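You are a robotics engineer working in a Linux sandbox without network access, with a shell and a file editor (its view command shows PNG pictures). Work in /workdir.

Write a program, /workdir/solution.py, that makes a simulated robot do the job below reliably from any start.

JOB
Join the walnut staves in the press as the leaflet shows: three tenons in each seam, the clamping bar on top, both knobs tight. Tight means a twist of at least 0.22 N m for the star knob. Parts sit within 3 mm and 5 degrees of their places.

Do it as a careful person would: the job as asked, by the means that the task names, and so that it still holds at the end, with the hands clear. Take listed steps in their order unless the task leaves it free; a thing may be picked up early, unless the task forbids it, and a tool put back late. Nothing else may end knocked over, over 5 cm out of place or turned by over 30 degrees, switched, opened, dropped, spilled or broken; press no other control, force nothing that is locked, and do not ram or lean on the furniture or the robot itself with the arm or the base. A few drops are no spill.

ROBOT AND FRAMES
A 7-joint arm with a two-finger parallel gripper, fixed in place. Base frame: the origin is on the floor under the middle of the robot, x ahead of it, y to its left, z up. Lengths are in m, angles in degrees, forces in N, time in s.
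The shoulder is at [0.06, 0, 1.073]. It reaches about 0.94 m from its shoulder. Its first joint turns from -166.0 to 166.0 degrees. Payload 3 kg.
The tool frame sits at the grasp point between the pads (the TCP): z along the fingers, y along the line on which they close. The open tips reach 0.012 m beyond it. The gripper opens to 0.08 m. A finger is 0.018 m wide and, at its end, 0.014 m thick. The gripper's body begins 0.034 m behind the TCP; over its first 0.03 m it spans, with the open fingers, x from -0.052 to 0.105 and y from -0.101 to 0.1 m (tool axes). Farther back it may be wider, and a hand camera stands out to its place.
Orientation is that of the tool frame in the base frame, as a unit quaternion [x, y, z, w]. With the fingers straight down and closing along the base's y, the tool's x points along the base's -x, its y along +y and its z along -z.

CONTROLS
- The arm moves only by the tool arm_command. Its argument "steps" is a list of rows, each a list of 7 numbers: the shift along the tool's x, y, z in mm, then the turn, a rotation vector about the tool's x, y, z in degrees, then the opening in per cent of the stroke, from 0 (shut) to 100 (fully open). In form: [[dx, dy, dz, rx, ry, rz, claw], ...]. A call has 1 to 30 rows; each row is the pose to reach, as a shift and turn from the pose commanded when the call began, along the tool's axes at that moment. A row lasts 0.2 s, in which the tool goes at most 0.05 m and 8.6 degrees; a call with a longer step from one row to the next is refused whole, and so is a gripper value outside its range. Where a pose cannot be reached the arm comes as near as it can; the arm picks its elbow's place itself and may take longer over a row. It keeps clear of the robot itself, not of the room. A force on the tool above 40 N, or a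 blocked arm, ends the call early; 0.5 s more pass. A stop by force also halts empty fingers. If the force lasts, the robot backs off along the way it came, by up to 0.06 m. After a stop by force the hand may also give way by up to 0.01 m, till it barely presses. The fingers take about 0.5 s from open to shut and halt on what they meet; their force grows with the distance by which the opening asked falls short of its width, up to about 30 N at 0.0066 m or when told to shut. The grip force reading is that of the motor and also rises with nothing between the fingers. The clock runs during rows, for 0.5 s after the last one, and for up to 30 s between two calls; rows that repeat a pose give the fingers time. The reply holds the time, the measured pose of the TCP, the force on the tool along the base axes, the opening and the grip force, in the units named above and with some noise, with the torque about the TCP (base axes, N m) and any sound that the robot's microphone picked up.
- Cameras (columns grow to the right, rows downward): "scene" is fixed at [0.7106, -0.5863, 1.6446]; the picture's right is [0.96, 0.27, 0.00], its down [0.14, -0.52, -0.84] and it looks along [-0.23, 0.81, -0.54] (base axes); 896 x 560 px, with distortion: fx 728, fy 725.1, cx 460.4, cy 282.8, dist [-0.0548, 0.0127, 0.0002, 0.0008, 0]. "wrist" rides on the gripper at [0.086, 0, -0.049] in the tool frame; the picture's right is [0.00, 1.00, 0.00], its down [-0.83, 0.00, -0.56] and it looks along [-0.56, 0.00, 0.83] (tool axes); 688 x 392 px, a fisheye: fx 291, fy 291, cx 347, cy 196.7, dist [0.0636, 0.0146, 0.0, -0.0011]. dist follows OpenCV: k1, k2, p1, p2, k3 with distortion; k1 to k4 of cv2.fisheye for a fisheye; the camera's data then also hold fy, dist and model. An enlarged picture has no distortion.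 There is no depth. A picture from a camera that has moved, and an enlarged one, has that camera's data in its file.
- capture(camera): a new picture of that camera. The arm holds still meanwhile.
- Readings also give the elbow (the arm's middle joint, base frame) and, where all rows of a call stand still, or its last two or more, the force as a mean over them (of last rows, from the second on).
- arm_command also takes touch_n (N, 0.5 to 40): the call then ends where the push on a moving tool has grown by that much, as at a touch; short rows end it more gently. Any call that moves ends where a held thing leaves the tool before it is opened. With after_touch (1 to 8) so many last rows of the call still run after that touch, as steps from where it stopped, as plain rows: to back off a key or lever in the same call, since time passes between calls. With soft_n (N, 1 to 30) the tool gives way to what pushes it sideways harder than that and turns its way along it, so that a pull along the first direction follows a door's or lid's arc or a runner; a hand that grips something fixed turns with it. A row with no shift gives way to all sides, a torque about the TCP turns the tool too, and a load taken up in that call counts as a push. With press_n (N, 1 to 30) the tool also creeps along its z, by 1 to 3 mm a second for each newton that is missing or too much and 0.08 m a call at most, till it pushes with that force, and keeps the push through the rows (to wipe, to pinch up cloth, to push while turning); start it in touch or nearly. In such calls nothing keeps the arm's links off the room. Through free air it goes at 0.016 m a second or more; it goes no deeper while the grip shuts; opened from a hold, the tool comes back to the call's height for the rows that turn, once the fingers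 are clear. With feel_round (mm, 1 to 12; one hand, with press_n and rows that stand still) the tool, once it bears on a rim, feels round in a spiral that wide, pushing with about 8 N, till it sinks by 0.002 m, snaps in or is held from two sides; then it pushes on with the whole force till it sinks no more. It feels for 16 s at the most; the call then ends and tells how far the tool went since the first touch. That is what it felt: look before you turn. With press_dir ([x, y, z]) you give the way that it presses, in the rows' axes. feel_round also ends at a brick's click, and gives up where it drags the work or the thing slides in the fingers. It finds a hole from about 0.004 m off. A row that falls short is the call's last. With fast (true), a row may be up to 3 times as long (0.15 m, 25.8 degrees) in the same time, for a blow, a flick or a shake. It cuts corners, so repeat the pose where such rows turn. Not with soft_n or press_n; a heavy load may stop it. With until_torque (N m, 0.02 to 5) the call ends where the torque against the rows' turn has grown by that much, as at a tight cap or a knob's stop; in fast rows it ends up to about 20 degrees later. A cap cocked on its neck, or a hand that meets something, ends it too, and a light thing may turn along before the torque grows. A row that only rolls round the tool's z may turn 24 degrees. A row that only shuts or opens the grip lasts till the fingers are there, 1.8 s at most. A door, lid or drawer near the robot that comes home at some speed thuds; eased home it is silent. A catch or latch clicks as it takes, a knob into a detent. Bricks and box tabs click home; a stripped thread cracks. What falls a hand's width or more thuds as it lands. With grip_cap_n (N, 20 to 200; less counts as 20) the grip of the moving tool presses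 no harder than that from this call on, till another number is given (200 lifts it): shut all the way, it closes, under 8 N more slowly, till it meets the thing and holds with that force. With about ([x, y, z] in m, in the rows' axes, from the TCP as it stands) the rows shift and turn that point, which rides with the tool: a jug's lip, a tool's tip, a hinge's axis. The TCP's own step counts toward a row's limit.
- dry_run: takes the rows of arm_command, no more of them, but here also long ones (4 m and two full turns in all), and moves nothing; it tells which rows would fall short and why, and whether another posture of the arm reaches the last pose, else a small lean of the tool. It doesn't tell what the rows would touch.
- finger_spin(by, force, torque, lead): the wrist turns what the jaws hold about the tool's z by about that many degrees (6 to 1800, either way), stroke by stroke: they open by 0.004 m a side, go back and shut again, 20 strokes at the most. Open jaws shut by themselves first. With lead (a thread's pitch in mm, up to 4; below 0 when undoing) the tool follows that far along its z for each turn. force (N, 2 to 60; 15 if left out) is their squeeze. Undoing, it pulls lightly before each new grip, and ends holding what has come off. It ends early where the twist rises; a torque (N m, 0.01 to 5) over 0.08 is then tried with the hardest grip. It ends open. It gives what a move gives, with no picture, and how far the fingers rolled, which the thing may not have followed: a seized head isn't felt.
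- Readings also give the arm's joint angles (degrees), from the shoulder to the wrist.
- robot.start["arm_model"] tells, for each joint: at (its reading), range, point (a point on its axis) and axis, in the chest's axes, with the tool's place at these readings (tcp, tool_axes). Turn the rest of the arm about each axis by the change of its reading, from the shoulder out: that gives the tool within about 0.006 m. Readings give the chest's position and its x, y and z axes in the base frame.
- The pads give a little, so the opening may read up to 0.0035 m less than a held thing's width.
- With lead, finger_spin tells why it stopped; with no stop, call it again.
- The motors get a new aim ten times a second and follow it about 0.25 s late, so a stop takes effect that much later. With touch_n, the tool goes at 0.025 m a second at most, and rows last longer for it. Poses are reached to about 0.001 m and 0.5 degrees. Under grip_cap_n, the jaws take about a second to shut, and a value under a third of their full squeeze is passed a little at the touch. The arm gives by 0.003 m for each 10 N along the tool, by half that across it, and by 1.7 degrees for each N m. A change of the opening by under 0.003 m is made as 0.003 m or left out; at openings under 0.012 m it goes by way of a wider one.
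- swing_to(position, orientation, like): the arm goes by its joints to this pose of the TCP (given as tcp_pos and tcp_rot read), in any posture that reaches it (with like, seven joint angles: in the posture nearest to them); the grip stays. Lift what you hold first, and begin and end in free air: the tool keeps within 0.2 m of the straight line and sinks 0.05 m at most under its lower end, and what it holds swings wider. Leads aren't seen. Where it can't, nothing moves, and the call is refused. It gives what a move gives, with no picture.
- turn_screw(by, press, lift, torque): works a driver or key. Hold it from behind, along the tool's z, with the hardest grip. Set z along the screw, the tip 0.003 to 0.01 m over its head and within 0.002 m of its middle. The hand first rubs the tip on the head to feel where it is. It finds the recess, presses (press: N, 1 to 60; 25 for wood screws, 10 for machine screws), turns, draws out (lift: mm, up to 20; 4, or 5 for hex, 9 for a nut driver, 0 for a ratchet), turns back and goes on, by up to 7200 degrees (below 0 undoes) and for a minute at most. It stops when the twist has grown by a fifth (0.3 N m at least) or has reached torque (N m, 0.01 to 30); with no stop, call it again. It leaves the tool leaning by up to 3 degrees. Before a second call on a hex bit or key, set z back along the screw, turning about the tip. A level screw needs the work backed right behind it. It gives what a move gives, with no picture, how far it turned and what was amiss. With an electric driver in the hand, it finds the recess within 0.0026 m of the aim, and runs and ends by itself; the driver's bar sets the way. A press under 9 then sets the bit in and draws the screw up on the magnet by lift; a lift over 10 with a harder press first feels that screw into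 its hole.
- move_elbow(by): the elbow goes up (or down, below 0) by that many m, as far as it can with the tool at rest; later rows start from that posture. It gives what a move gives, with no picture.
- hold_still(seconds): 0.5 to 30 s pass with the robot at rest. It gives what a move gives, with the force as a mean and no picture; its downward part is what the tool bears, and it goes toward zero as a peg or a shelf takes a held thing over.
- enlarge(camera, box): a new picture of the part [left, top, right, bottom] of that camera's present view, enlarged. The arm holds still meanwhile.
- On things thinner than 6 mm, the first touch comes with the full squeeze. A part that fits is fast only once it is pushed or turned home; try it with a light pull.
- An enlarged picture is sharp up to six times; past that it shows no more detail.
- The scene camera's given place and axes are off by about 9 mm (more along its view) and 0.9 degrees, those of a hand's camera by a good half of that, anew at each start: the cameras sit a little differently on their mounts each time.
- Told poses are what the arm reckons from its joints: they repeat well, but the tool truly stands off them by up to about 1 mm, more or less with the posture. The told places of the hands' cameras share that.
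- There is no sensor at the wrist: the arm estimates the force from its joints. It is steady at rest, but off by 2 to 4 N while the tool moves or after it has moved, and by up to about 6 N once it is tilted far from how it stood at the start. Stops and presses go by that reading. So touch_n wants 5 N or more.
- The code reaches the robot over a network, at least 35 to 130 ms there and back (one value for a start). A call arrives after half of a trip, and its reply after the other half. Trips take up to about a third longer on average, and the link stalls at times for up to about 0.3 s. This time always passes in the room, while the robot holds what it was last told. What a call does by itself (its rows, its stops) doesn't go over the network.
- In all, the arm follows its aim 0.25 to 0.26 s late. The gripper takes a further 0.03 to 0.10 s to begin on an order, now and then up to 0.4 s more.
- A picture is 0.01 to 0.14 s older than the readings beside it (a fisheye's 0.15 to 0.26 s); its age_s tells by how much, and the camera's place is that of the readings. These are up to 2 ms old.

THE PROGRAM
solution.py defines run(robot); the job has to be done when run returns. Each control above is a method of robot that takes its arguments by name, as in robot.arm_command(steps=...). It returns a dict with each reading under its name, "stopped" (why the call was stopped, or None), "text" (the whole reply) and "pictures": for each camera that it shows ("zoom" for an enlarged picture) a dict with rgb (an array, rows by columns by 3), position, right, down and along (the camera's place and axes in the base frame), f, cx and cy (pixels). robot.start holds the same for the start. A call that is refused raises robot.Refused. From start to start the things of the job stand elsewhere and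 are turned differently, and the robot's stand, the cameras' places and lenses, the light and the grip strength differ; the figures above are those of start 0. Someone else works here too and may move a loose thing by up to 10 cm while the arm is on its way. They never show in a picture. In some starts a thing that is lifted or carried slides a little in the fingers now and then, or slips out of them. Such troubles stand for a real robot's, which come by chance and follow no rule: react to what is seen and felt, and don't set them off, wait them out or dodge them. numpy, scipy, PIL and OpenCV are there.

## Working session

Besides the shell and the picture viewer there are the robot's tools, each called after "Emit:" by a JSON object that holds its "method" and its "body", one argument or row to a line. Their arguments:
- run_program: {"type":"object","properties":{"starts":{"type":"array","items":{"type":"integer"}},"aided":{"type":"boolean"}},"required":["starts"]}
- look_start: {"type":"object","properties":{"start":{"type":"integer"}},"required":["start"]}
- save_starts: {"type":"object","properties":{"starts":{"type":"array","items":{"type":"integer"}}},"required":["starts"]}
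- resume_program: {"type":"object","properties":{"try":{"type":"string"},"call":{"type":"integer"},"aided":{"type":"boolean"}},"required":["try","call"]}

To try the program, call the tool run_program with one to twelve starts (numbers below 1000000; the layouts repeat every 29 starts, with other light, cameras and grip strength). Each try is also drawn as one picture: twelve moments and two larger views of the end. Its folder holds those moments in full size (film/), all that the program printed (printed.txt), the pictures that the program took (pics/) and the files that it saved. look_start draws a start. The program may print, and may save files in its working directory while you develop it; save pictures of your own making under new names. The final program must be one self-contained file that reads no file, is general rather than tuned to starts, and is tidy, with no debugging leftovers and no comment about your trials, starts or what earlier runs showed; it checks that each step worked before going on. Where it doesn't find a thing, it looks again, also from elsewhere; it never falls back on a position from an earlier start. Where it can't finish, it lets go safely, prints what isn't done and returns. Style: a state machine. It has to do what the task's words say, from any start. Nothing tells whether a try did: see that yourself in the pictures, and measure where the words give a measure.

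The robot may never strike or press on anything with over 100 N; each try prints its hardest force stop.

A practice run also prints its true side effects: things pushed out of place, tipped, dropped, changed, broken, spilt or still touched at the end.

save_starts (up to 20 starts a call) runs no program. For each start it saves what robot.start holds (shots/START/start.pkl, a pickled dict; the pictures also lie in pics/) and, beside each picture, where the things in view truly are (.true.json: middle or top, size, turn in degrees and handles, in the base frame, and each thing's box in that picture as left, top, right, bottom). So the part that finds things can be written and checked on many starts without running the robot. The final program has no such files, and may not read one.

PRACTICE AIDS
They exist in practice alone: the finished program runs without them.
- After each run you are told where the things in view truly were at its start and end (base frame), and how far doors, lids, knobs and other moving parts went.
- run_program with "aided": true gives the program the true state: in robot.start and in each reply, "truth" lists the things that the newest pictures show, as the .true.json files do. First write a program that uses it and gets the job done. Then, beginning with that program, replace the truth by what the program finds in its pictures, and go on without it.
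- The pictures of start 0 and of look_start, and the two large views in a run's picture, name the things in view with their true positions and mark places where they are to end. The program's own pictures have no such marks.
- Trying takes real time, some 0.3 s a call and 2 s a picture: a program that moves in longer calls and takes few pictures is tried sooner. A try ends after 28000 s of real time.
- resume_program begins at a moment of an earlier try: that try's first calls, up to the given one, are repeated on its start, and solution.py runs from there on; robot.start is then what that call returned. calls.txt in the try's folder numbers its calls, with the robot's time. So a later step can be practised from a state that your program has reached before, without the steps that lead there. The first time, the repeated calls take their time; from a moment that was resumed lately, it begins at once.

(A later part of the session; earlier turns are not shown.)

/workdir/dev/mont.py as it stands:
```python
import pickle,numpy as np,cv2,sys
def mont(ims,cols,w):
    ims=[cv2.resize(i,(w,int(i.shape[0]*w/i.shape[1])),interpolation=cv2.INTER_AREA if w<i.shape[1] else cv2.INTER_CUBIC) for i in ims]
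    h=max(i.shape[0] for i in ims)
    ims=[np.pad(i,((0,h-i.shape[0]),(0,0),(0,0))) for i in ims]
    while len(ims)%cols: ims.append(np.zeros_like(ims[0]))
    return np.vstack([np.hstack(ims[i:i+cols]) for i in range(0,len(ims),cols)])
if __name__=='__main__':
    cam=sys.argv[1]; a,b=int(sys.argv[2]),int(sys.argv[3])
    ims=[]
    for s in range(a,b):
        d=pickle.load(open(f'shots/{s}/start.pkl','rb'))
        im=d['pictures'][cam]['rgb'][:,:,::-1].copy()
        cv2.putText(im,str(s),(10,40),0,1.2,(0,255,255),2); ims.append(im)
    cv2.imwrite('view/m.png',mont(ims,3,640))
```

View /workdir/view/m.png

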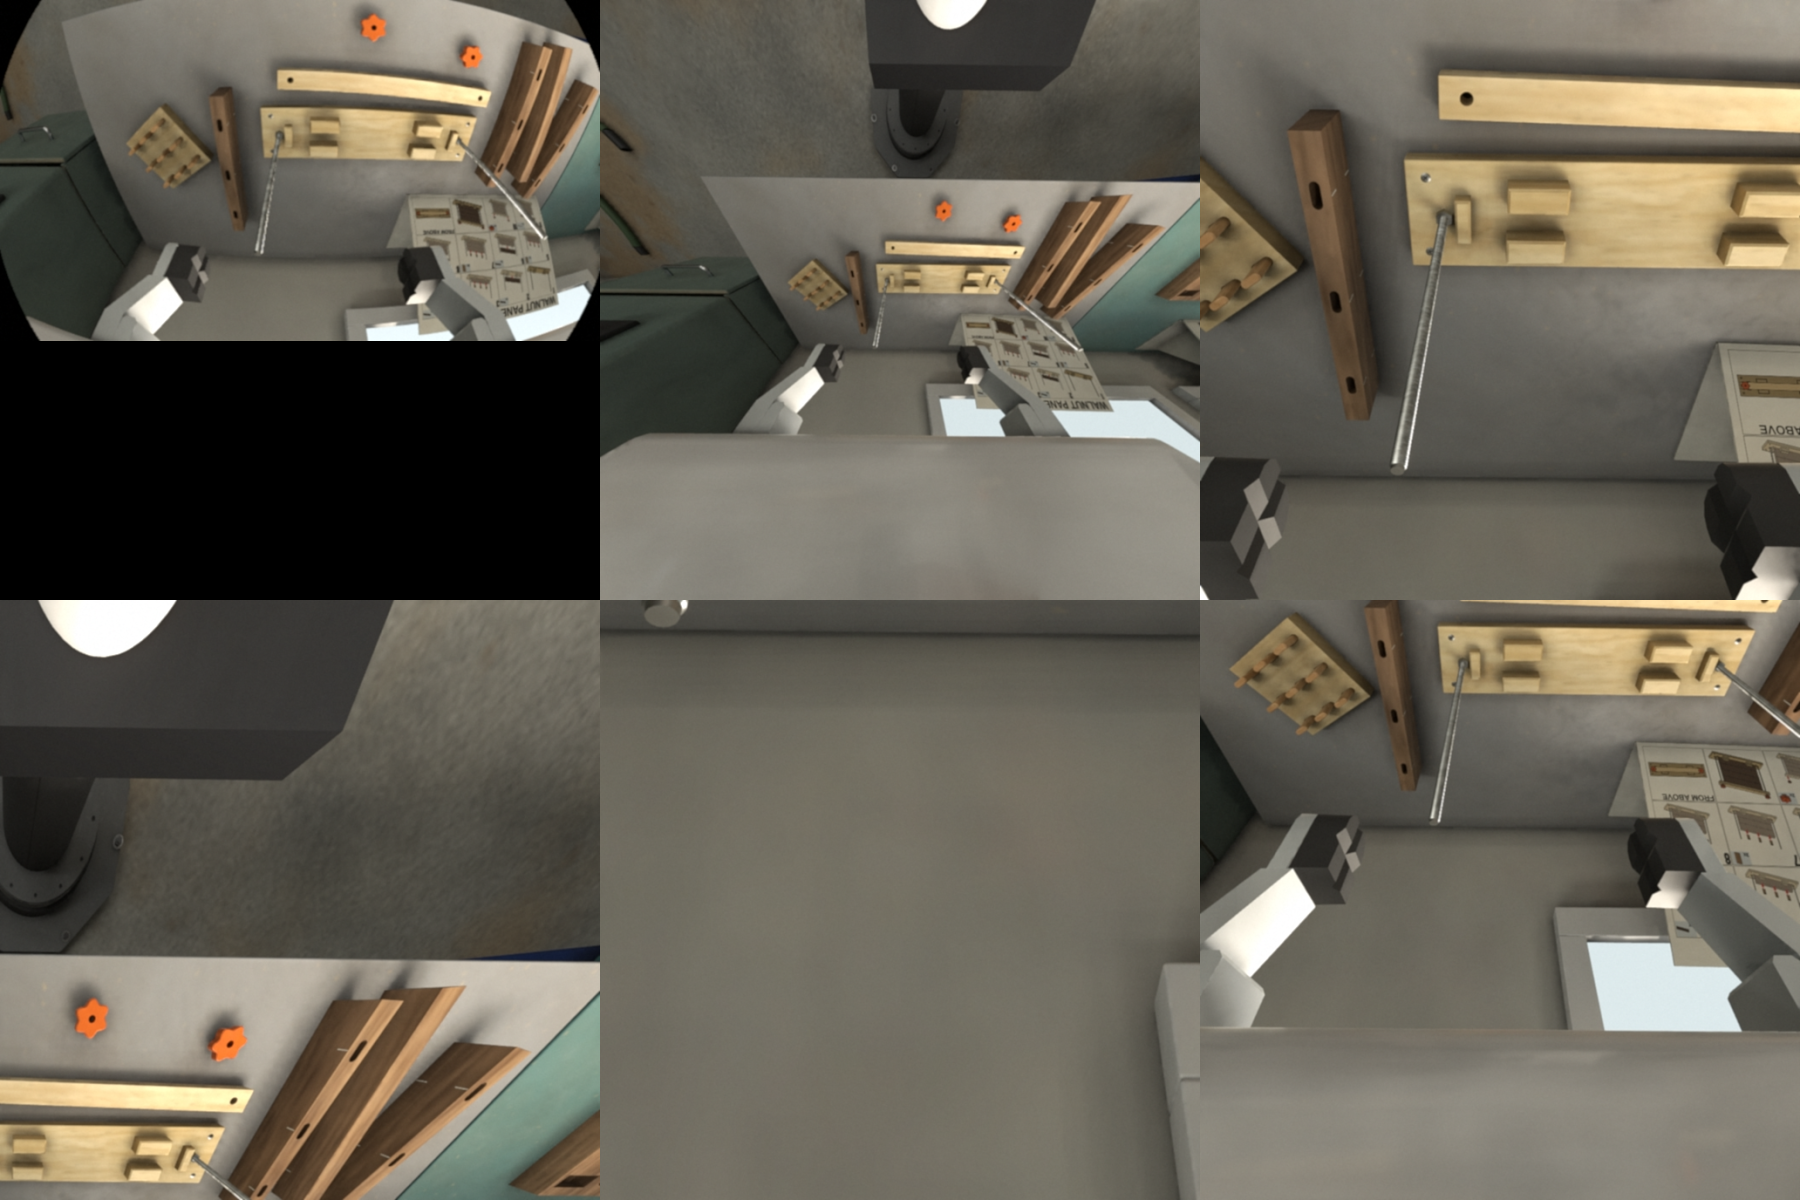

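```bash
mkdir -p /workdir/src && cd /workdir
cat > dev/base0.py <<'E'
import numpy as np, cv2, pickle
from scipy.spatial.transform import Rotation as Ro
def pose(R=np.eye(3),p=(0,0,0)):
    T=np.eye(4);T[:3,:3]=R;T[:3,3]=p;return T
def rot(v): return Ro.from_rotvec(np.radians(v)).as_matrix()
def down(p,yaw,pitch=0,roll=0):
    return pose(rot([0,0,yaw])@np.diag([1.,-1,-1])@rot([0,pitch,0])@rot([roll,0,0]),p)
class Arm:
    def __init__(s,robot):
        s.r=robot; s.read(robot.start); s.claw=100; s.log=[]
    def read(s,r):
        s.last=r; s.T=pose(Ro.from_quat(r['tcp_rot']).as_matrix(),r['tcp_pos']); return r
    def move(s,T,claw=None,step=40,settle=2,**kw):
        if claw is not None: s.claw=claw
        while True:
            D=np.linalg.inv(s.T)@T
            t=D[:3,3]*1000; v=np.degrees(Ro.from_matrix(D[:3,:3]).as_rotvec())
            n=max(1,int(np.ceil(max(np.linalg.norm(t)/step,np.linalg.norm(v)/8))))
            m=min(n,30-settle)
            rows=[[*(t*i/n),*(v*i/n),s.claw] for i in range(1,m+1)]
            rows+=[rows[-1]]*settle
            r=s.read(s.r.arm_command(steps=[[float(x) for x in w] for w in rows],**kw))
            if m==n or r['stopped']: return r
    def zoom(s,box,cam='wrist',tag=''):
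        r=s.r.enlarge(camera=cam,box=[int(b) for b in box]); p=r['pictures']['zoom']
        s.log.append(dict(pic=p,T=s.T.copy(),read={k:v for k,v in s.last.items() if k not in('pictures',)},cam=cam,tag=tag)); return p
    def save(s): pickle.dump(s.log,open('log.pkl','wb'))
def proj_told(p,P):
    R=np.array([p['right'],p['down'],p['along']]); c=(np.atleast_2d(P)-p['position'])@R.T
    x=c[:,:2]/c[:,2:]
    if p.get('model')=='fisheye':
        r=np.linalg.norm(x,axis=1,keepdims=True)+1e-9; th=np.arctan(r); k=p['dist']
        x=x/r*th*(1+k[0]*th**2+k[1]*th**4+k[2]*th**6+k[3]*th**8)
    elif p.get('model')=='radial':
        r2=(x**2).sum(1,keepdims=True);k=p['dist']; x=x*(1+k[0]*r2+k[1]*r2**2)
    return x*[p['f'],p.get('fy',p['f'])]+[p['cx'],p['cy']]
E
cat > solution.py <<'E'
import sys; sys.path.insert(0,'/workdir/dev')
from base0 import *
def run(robot):
    a=Arm(robot); sc=robot.start['pictures']['scene']
    P=np.array([0.40,0.10,1.12])
    view=np.degrees(np.arctan2(P[1]-sc['position'][1],P[0]-sc['position'][0]))
    print(view)
    for yaw,claw in ((view+180,100),(view+270,40),(view+360,10)):
        T=down(P,yaw)
        r=a.move(T,claw); r=a.move(T); print(r['text'])
        u=proj_told(sc,P+[0,0,0.11])[0]; a.zoom([u[0]-130,max(0,u[1]-120),u[0]+130,u[1]+120],'scene','hand')
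        u=proj_told(sc,P+[0,0,0.03])[0]; a.zoom([u[0]-60,u[1]-45,u[0]+60,u[1]+45],'scene','hand')
        a.zoom([190,230,500,392] if claw==100 else [270,260,420,392],tag='fingers')
    a.move(down(P,240),100)
    C=np.array([0.555,0.08,0])
    for off,yaw,z in (([-0.0,0,0],180,1.10),([0,0.0,0],90,1.10),([0,0,0],180,1.10),([0,0,0],270,1.10),([0,0,0],350,1.10)):
        T=down(C+off+[0,0,z],yaw); 
        T[:3,3]-=0.05*T[:3,0]*-1
        r=a.move(T); r=a.move(T); print(r['tcp_pos'],r['joint angles'],r['stopped'])
        w=robot.capture(camera='wrist')['pictures']['wrist']
        for dy in (-0.12,0.12):
            u=proj_told(w,np.array([C+[sx*0.06,dy+sy*0.11,0.76] for sx in(-1,1) for sy in(-1,1)]))
            b=[*np.maximum(u.min(0),0),*np.minimum(u.max(0),[688,392])]
            try: a.zoom(b,tag='press')
            except robot.Refused as e: print('refused',b,e)
    a.save()
E
```

```text
(no output)
```

Emit:
{"method": "run_program", "body": {
  "starts": [1]
}}

```text
start 1: the program ran to its end; ended at 42 s after 41 calls; force stops 0; side effects: none; picture: runs/005_start1/film.png
truly, at the start (base frame, m): outer walnut stave middle [0.502, 0.344, 0.768], turned -2.0 degrees; small loose tenon middle [0.531, -0.336, 0.772], turned -55.0 degrees; small loose tenon middle [0.571, -0.308, 0.772], turned -55.0 degrees; small loose tenon middle [0.61, -0.281, 0.772], turned -55.0 degrees; inner walnut stave middle [0.545, 0.509, 0.768], turned -13.0 degrees; small loose tenon middle [0.556, -0.37, 0.772], turned -55.0 degrees; small loose tenon middle [0.595, -0.343, 0.772], turned -55.0 degrees; small loose tenon middle [0.634, -0.315, 0.772], turned -55.0 degrees; inner walnut stave middle [0.628, -0.209, 0.768], turned 0.0 degrees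; small loose tenon middle [0.58, -0.404, 0.772], turned -55.0 degrees; small loose tenon middle [0.619, -0.377, 0.772], turned -55.0 degrees; small loose tenon middle [0.658, -0.349, 0.772], turned -55.0 degrees; outer walnut stave middle [0.49, 0.418, 0.768], turned 5.0 degrees; maple clamping bar middle [0.467, 0.081, 0.751], turned -91.0 degrees; star knob middle [0.4, 0.216, 0.751], turned -140.0 degrees; star knob middle [0.375, 0.034, 0.751], turned -55.0 degrees
truly, at the end (base frame, m): outer walnut stave middle [0.502, 0.344, 0.768], turned -2.0 degrees; small loose tenon middle [0.531, -0.336, 0.772], turned -55.0 degrees; small loose tenon middle [0.571, -0.308, 0.772], turned -55.0 degrees; small loose tenon middle [0.61, -0.281, 0.772], turned -55.0 degrees; inner walnut stave middle [0.545, 0.509, 0.768], turned -13.0 degrees; small loose tenon middle [0.556, -0.37, 0.772], turned -55.0 degrees; small loose tenon middle [0.595, -0.343, 0.772], turned -55.0 degrees; small loose tenon middle [0.634, -0.315, 0.772], turned -55.0 degrees; inner walnut stave middle [0.628, -0.209, 0.768], turned 0.0 degrees; small loose tenon middle [0.58, -0.404, 0.772], turned -55.0 degrees; small loose tenon middle [0.619, -0.377, 0.772], turned -55.0 degrees; small loose tenon middle [0.658, -0.349, 0.772], turned -55.0 degrees; outer walnut stave middle [0.49, 0.418, 0.768], turned 5.0 degrees; maple clamping bar middle [0.467, 0.081, 0.751], turned -91.0 degrees; star knob middle [0.4, 0.216, 0.751], turned -140.0 degrees; star knob middle [0.375, 0.034, 0.751], turned -55.0 degrees
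-50.39127531600196
time_s: 3.6
tcp_pos: [0.3999, 0.1004, 1.1201]
tcp_rot: [0.426, 0.905, 0.0, 0.0]
force: [1.0, -0.9, -0.5]
mean force: [0.9, -0.91, -0.59]
moment: [0.1, 0.16, -0.08]
width: 0.0799
grasp_force: 0.1
joint angles: [-13.3, -40.9, 24.8, 145.4, 16.6, 73.4, 51.5]
elbow: [-0.0782, 0.068, 1.3611]
joints allow a turn about the tool's z of: [110.0, -330.0]
chest position: [0.0001, 0.0001, 1.073]
chest axes: [[1.0, 0.0, 0.0], [0.0, 1.0, 0.0], [0.0, 0.0, 1.0]]
time_s: 8.7
tcp_pos: [0.3996, 0.0996, 1.1196]
tcp_rot: [-0.338, 0.941, 0.001, -0.001]
force: [-0.1, -0.8, 0.3]
mean force: [-0.1, -0.76, 0.26]
moment: [0.05, 0.01, 0.12]
width: 0.0317
grasp_force: 0.1
joint angles: [6.7, -37.2, 8.1, 146.0, 5.2, 71.2, -27.9]
elbow: [-0.0661, -0.0027, 1.374]
joints allow a turn about the tool's z of: [160.0, -240.0]
chest position: [0.0001, 0.0001, 1.073]
chest axes: [[1.0, 0.0, 0.0], [0.0, 1.0, 0.0], [0.0, 0.0, 1.0]]
time_s: 13.9
tcp_pos: [0.4, 0.1002, 1.1202]
tcp_rot: [0.904, -0.427, 0.002, 0.002]
force: [0.6, -1.1, -0.4]
mean force: [0.37, -1.05, -0.08]
moment: [0.17, -0.03, 0.08]
width: 0.0074
grasp_force: 0.1
joint angles: [27.2, -37.3, -9.0, 145.9, -6.0, 71.1, -107.6]
elbow: [-0.0472, -0.069, 1.3741]
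joints allow a turn about the tool's z of: [250.0, -150.0]
chest position: [0.0001, 0.0001, 1.073]
chest axes: [[1.0, 0.0, 0.0], [0.0, 1.0, 0.0], [0.0, 0.0, 1.0]]
[0.5047, 0.08, 1.0996] [-1.5, -18.1, 10.8, 133.4, 3.7, 64.5, 7.2] None
[0.5545, 0.1304, 1.1] [-8.7, -8.1, 22.5, 122.9, 3.5, 64.6, 102.1] None
[0.505, 0.0798, 1.1008] [-3.7, -18.4, 12.9, 133.5, 4.3, 64.3, 6.4] None
[0.5547, 0.0296, 1.1006] [3.2, -10.1, 0.2, 125.6, -0.2, 64.6, -86.2] None
[0.6045, 0.0715, 1.0998] [8.5, -1.0, -1.0, 115.4, 0.2, 65.5, -162.6] None
```

```bash
cd /workdir && python3 - <<'E'
import cv2,pickle,sys
sys.path.insert(0,'dev')
from mont import mont
L=pickle.load(open('runs/005_start1/log.pkl','rb'))
ims=[l['pic']['rgb'][:,:,::-1] for l in L]
cv2.imwrite('view/m.png',mont([ims[i] for i in (0,3,6,1,4,7,2,5,8)],3,640))
cv2.imwrite('view/m2.png',mont(ims[9:15],3,600))
print(len(L),[round(l['pic']['f']) for l in L])
E
```

```text
19 [1464, 3567, 520, 1464, 3567, 1150, 1464, 3567, 1150, 1131, 1131, 1709, 1413, 1131, 1120, 1400, 1709, 1091, 1098]
```

View /workdir/view/m.png

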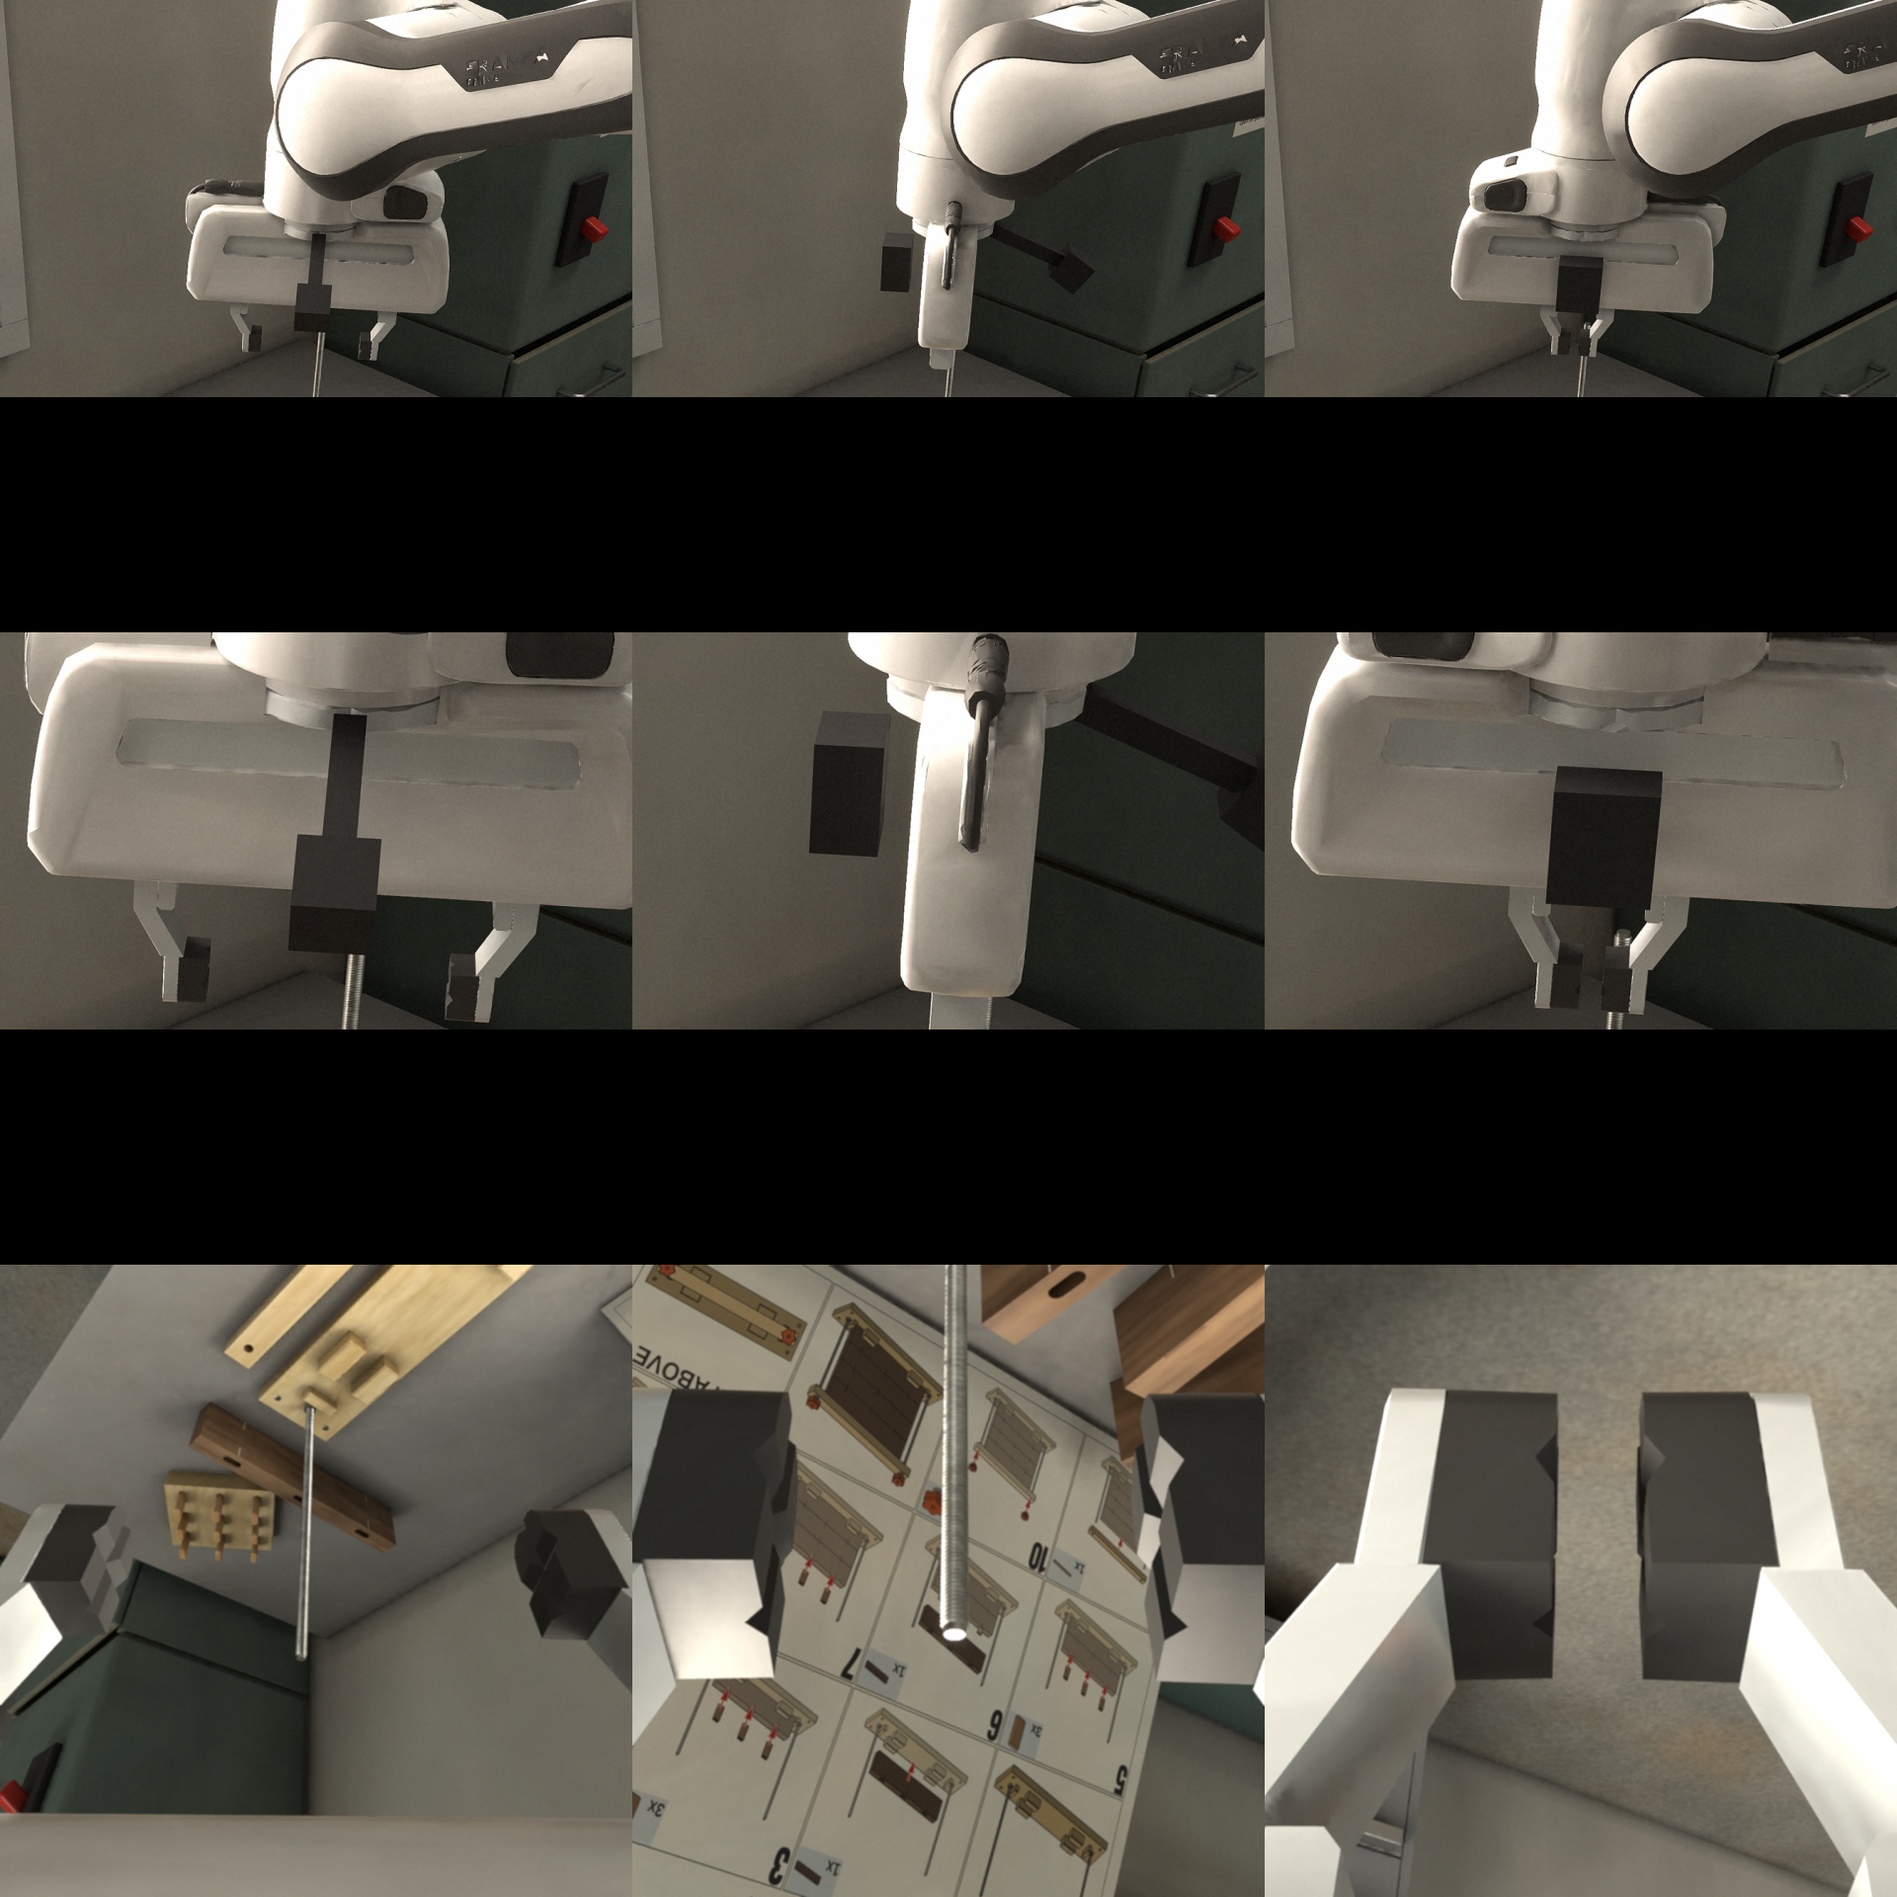

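View /workdir/view/m2.png

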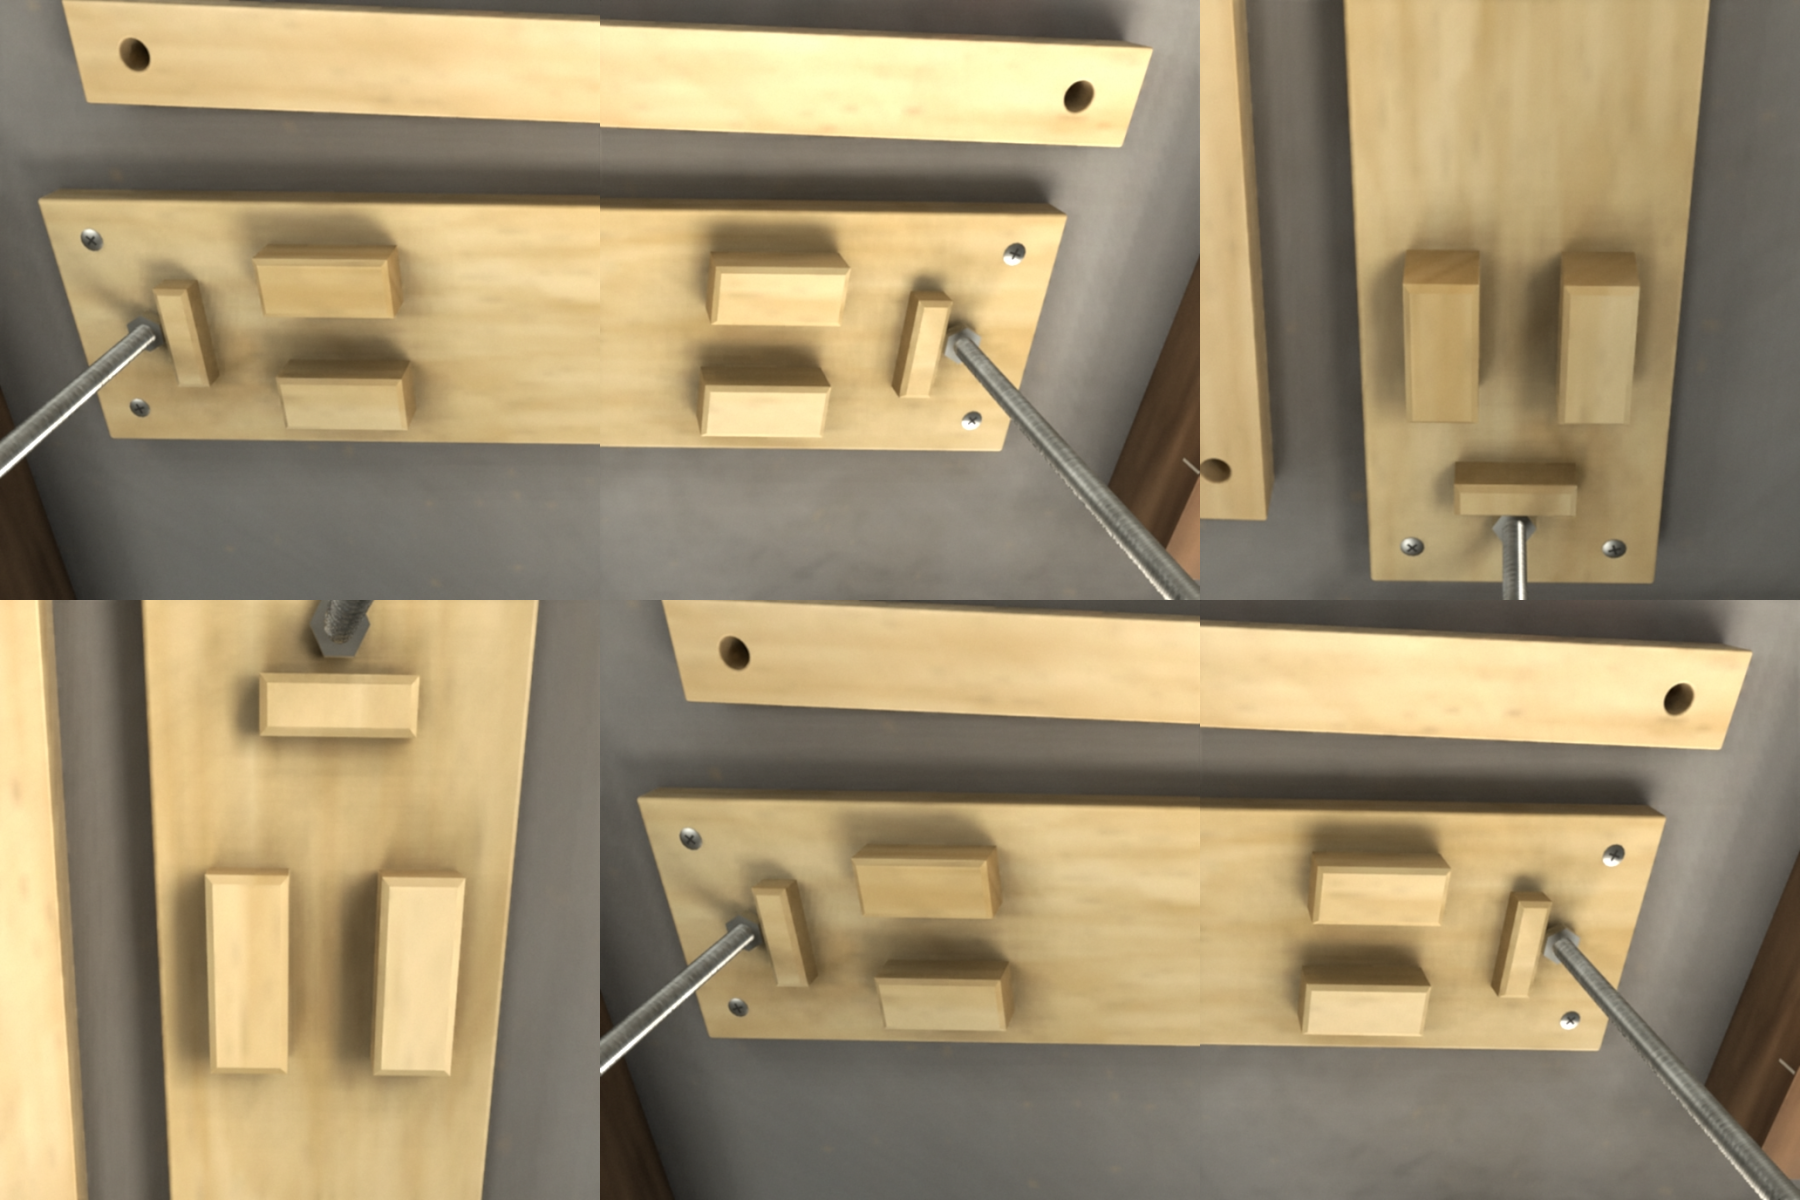

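```bash
cd /workdir && cat > solution.py <<'E'
import sys; sys.path.insert(0,'/workdir/dev')
from base0 import *
MT=pose(np.array([[0,-0.8272,-0.5619],[1,0,0],[0,-0.5619,0.8272]]),[0.0867,0,-0.049])
def run(robot):
    a=Arm(robot)
    def go(T,**k):
        r=a.move(T,**k); r=a.move(T,settle=5); print(r['tcp_pos'],r['joint angles'],r['stopped'])
    def shot(P,rad,tag):
        C=a.T@MT; w=dict(robot.start['pictures']['wrist']); w.update(position=C[:3,3],right=C[:3,0],down=C[:3,1],along=C[:3,2])
        u=proj_told(w,P)[0]; d=np.linalg.norm(np.array(P)-C[:3,3]); h=rad/d*291
        b=[max(0,u[0]-h),max(0,u[1]-h),min(688,u[0]+h),min(392,u[1]+h)]
        try: a.zoom(b,tag=tag)
        except robot.Refused as e: print('refused',b,e)
    def at(P,yaw,h,pitch=0,back=0.0):
        T=down([0,0,0],yaw,pitch); C=(T@MT)
        T[:3,3]=np.array(P)-C[:3,2]*h-C[:3,3]+back*T[:3,0]; return T
    def up(z=1.15): T=a.T.copy(); T[2,3]=max(z,T[2,3]); a.move(T)
    # rod tips
    for P in ([0.555,-0.095,1.03],[0.555,0.255,1.03]):
        for yaw in (100,180,270):
            go(at(P,yaw,0.17)); shot(P,0.035,'tip')
    up()
    # rack
    P=[0.595,-0.343,0.78]
    go(down([0.5,-0.3,1.15],180))
    for yaw in (215,125,170):
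        go(at(P,yaw,0.24)); shot(P,0.085,'rack'); shot(P,0.04,'rack')
    up()
    # stave
    go(down([0.5,0.3,1.15],180))
    go(down([0.45,0.44,1.15],180))
    for yaw in (180,230):
        for P in ([0.438,0.534,0.796],[0.545,0.509,0.796]):
            go(at(P,yaw,0.2)); shot(P,0.035,'stave'); shot(P,0.1,'stave')
    up()
    # knob and bar
    P=[0.375,0.034,0.76]
    go(down([0.37,0.03,1.15],180))
    for yaw,pitch in ((180,0),(150,-25),(220,20)):
        go(at(P,yaw,0.17,pitch)); shot(P,0.032,'knob')
    up()
    for P in ([0.555,-0.06,0.77],[0.555,0.22,0.77]):
        go(down([0.42,P[1],1.15],180))
        go(at(P,180,0.26)); shot(P,0.075,'press'); shot([0.467,P[1]+np.sign(P[1])*0.035,0.762],0.04,'bar')
        up()
    a.save()
E
cat > src/10_geometry.py <<'E'
# ---------------------------------------------------------------- poses

UP = np.array([0.0, 0.0, 1.0])


def unit(v):
    v = np.asarray(v, float)
    return v / np.maximum(np.linalg.norm(v, axis=-1, keepdims=True), 1e-12)


def wrap(degrees, period=360.0):
    return (degrees + period / 2) % period - period / 2


def shift(x=0.0, y=0.0, z=0.0):
    pose = np.eye(4)
    pose[:3, 3] = x, y, z
    return pose


def turn(x=0.0, y=0.0, z=0.0):
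    """The pose turned by a rotation vector in degrees."""
    pose = np.eye(4)
    pose[:3, :3] = Rotation.from_rotvec([x, y, z], degrees=True).as_matrix()
    return pose


def inverse(pose):
    back = np.eye(4)
    back[:3, :3] = pose[:3, :3].T
    back[:3, 3] = -pose[:3, :3].T @ pose[:3, 3]
    return back


def apply(pose, points):
    return np.asarray(points, float) @ pose[:3, :3].T + pose[:3, 3]


def twist_of(pose):
    """Shift (m) and rotation vector (degrees) of a pose, as six numbers."""
    return np.r_[pose[:3, 3], Rotation.from_matrix(pose[:3, :3]).as_rotvec(degrees=True)]


def from_twist(twist):
    return shift(*twist[:3]) @ turn(*twist[3:])


def yaw_of(pose):
    return math.degrees(math.atan2(pose[1, 0], pose[0, 0]))


def lean_of(pose):
    """The angle between a pose's z axis and straight up."""
    return math.degrees(math.acos(np.clip(pose[2, 2], -1, 1)))


def upright(x, y, z, yaw):
    return shift(x, y, z) @ turn(z=yaw)


def raised(pose, height):
    return shift(z=height) @ pose


def at_height(pose, z):
    return raised(pose, z - pose[2, 3])


FINGERS_DOWN = turn(x=180)
E
```

```text
(no output)
```

Emit:
{"method": "run_program", "body": {
  "starts": [1]
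}}

```text
start 1: the program ran to its end; ended at 131 s after 81 calls; force stops 0; side effects: none; picture: runs/006_start1/film.png
truly, at the start (base frame, m): outer walnut stave middle [0.502, 0.344, 0.768], turned -2.0 degrees; small loose tenon middle [0.531, -0.336, 0.772], turned -55.0 degrees; small loose tenon middle [0.571, -0.308, 0.772], turned -55.0 degrees; small loose tenon middle [0.61, -0.281, 0.772], turned -55.0 degrees; inner walnut stave middle [0.545, 0.509, 0.768], turned -13.0 degrees; small loose tenon middle [0.556, -0.37, 0.772], turned -55.0 degrees; small loose tenon middle [0.595, -0.343, 0.772], turned -55.0 degrees; small loose tenon middle [0.634, -0.315, 0.772], turned -55.0 degrees; inner walnut stave middle [0.628, -0.209, 0.768], turned 0.0 degrees; small loose tenon middle [0.58, -0.404, 0.772], turned -55.0 degrees; small loose tenon middle [0.619, -0.377, 0.772], turned -55.0 degrees; small loose tenon middle [0.658, -0.349, 0.772], turned -55.0 degrees; outer walnut stave middle [0.49, 0.418, 0.768], turned 5.0 degrees; maple clamping bar middle [0.467, 0.081, 0.751], turned -91.0 degrees; star knob middle [0.4, 0.216, 0.751], turned -140.0 degrees; star knob middle [0.375, 0.034, 0.751], turned -55.0 degrees
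truly, at the end (base frame, m): outer walnut stave middle [0.502, 0.344, 0.768], turned -2.0 degrees; small loose tenon middle [0.531, -0.336, 0.772], turned -55.0 degrees; small loose tenon middle [0.571, -0.308, 0.772], turned -55.0 degrees; small loose tenon middle [0.61, -0.281, 0.772], turned -55.0 degrees; inner walnut stave middle [0.545, 0.509, 0.768], turned -13.0 degrees; small loose tenon middle [0.556, -0.37, 0.772], turned -55.0 degrees; small loose tenon middle [0.595, -0.343, 0.772], turned -55.0 degrees; small loose tenon middle [0.634, -0.315, 0.772], turned -55.0 degrees; inner walnut stave middle [0.628, -0.209, 0.768], turned 0.0 degrees; small loose tenon middle [0.58, -0.404, 0.772], turned -55.0 degrees; small loose tenon middle [0.619, -0.377, 0.772], turned -55.0 degrees; small loose tenon middle [0.658, -0.349, 0.772], turned -55.0 degrees; outer walnut stave middle [0.49, 0.418, 0.768], turned 5.0 degrees; maple clamping bar middle [0.467, 0.081, 0.751], turned -91.0 degrees; star knob middle [0.4, 0.216, 0.751], turned -140.0 degrees; star knob middle [0.375, 0.034, 0.751], turned -55.0 degrees
[0.5532, -0.087, 1.1215] [-23.7, -10.3, 12.9, 122.4, 2.5, 67.7, 68.1] None
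[0.5457, -0.0949, 1.1213] [-17.0, -10.9, 5.7, 123.3, 0.9, 67.9, -12.0] None
[0.5553, -0.1042, 1.1217] [-10.0, -9.2, -1.9, 121.5, 0.1, 67.5, -101.7] None
[0.5539, 0.264, 1.1211] [-2.4, 0.1, 30.6, 111.0, -0.1, 68.6, 108.4] None
[0.5462, 0.2547, 1.1216] [-1.4, -2.0, 28.6, 113.1, 1.2, 68.6, 26.7] None
[0.5548, 0.2461, 1.1216] [0.2, -1.2, 26.1, 112.2, 0.4, 68.8, -63.6] None
[0.5002, -0.3001, 1.1501] [-35.0, -5.1, 0.6, 112.8, 0.4, 72.4, -34.3] None
[0.5562, -0.3703, 0.9296] [-40.0, 21.5, 3.5, 111.4, -2.0, 46.8, -70.2] None
[0.5676, -0.3039, 0.9298] [-23.4, 17.6, -7.8, 117.5, 3.5, 45.0, 21.5] None
[0.5474, -0.3344, 0.9291] [-31.2, 17.4, -3.4, 117.8, 1.6, 44.6, -25.2] None
[0.4999, 0.2996, 1.1502] [-3.6, -6.6, 36.1, 112.9, 4.2, 72.4, 31.1] None
[0.4501, 0.44, 1.1502] [6.0, 6.6, 44.7, 100.7, -5.0, 74.8, 51.9] None
[0.4124, 0.5339, 0.9128] [21.6, 32.8, 39.0, 105.3, -26.1, 51.2, 72.7] None
[0.5194, 0.5093, 0.9124] [18.3, 40.0, 36.2, 92.7, -27.1, 56.5, 63.6] None
[0.4212, 0.515, 0.9128] [11.5, 35.3, 48.5, 107.4, -33.3, 52.8, 26.1] None
[0.5284, 0.4897, 0.9129] [10.0, 41.7, 44.0, 94.9, -33.2, 57.4, 15.4] None
[0.3703, 0.0299, 1.1498] [-21.2, -49.0, 20.1, 146.6, 14.8, 81.1, -10.2] None
[0.3661, 0.0342, 0.8516] [-23.5, -12.2, 36.9, 172.0, 22.6, 19.0, -8.3] None
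[0.335, 0.0577, 0.8396] [-54.5, -30.2, 110.6, 169.2, 111.0, 3.0, -21.8] None
[0.393, 0.0493, 0.8486] [-74.9, -28.1, 95.1, 154.6, 27.9, 46.2, -47.5] None
[0.4201, -0.0604, 1.1502] [-61.5, -48.2, 39.0, 138.9, 28.6, 83.1, -37.2] None
[0.4957, -0.0597, 0.9359] [-81.7, -20.3, 76.1, 146.3, 29.4, 42.8, -29.2] None
[0.4195, 0.22, 1.1507] [-47.0, -57.1, 55.2, 128.6, 43.5, 91.9, -6.9] None
[0.4957, 0.2203, 0.9361] [-67.1, -52.4, 89.5, 133.5, 60.6, 65.7, -14.7] None
```

```bash
cd /workdir && python3 - <<'E'
import cv2,pickle,sys
sys.path.insert(0,'dev')
from mont import mont
L=pickle.load(open('runs/006_start1/log.pkl','rb'))
ims=[l['pic']['rgb'][:,:,::-1] for l in L]
print([(i,l['tag'],round(l['pic']['f'])) for i,l in enumerate(L)])
cv2.imwrite('view/m.png',mont([ims[i] for i in (1,4,6,7,9,12,13,20,21,22,23,24)],4,450))
E
```

```text
[(0, 'tip', 1630), (1, 'tip', 1630), (2, 'tip', 1630), (3, 'tip', 1630), (4, 'tip', 1630), (5, 'tip', 1644), (6, 'rack', 901), (7, 'rack', 2010), (8, 'rack', 901), (9, 'rack', 2032), (10, 'rack', 901), (11, 'rack', 2013), (12, 'stave', 1930), (13, 'stave', 596), (14, 'stave', 1930), (15, 'stave', 596), (16, 'stave', 1932), (17, 'stave', 596), (18, 'stave', 1930), (19, 'stave', 598), (20, 'knob', 1784), (21, 'knob', 1782), (22, 'knob', 1784), (23, 'press', 1138), (24, 'bar', 1724), (25, 'press', 1138), (26, 'bar', 1728)]
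```

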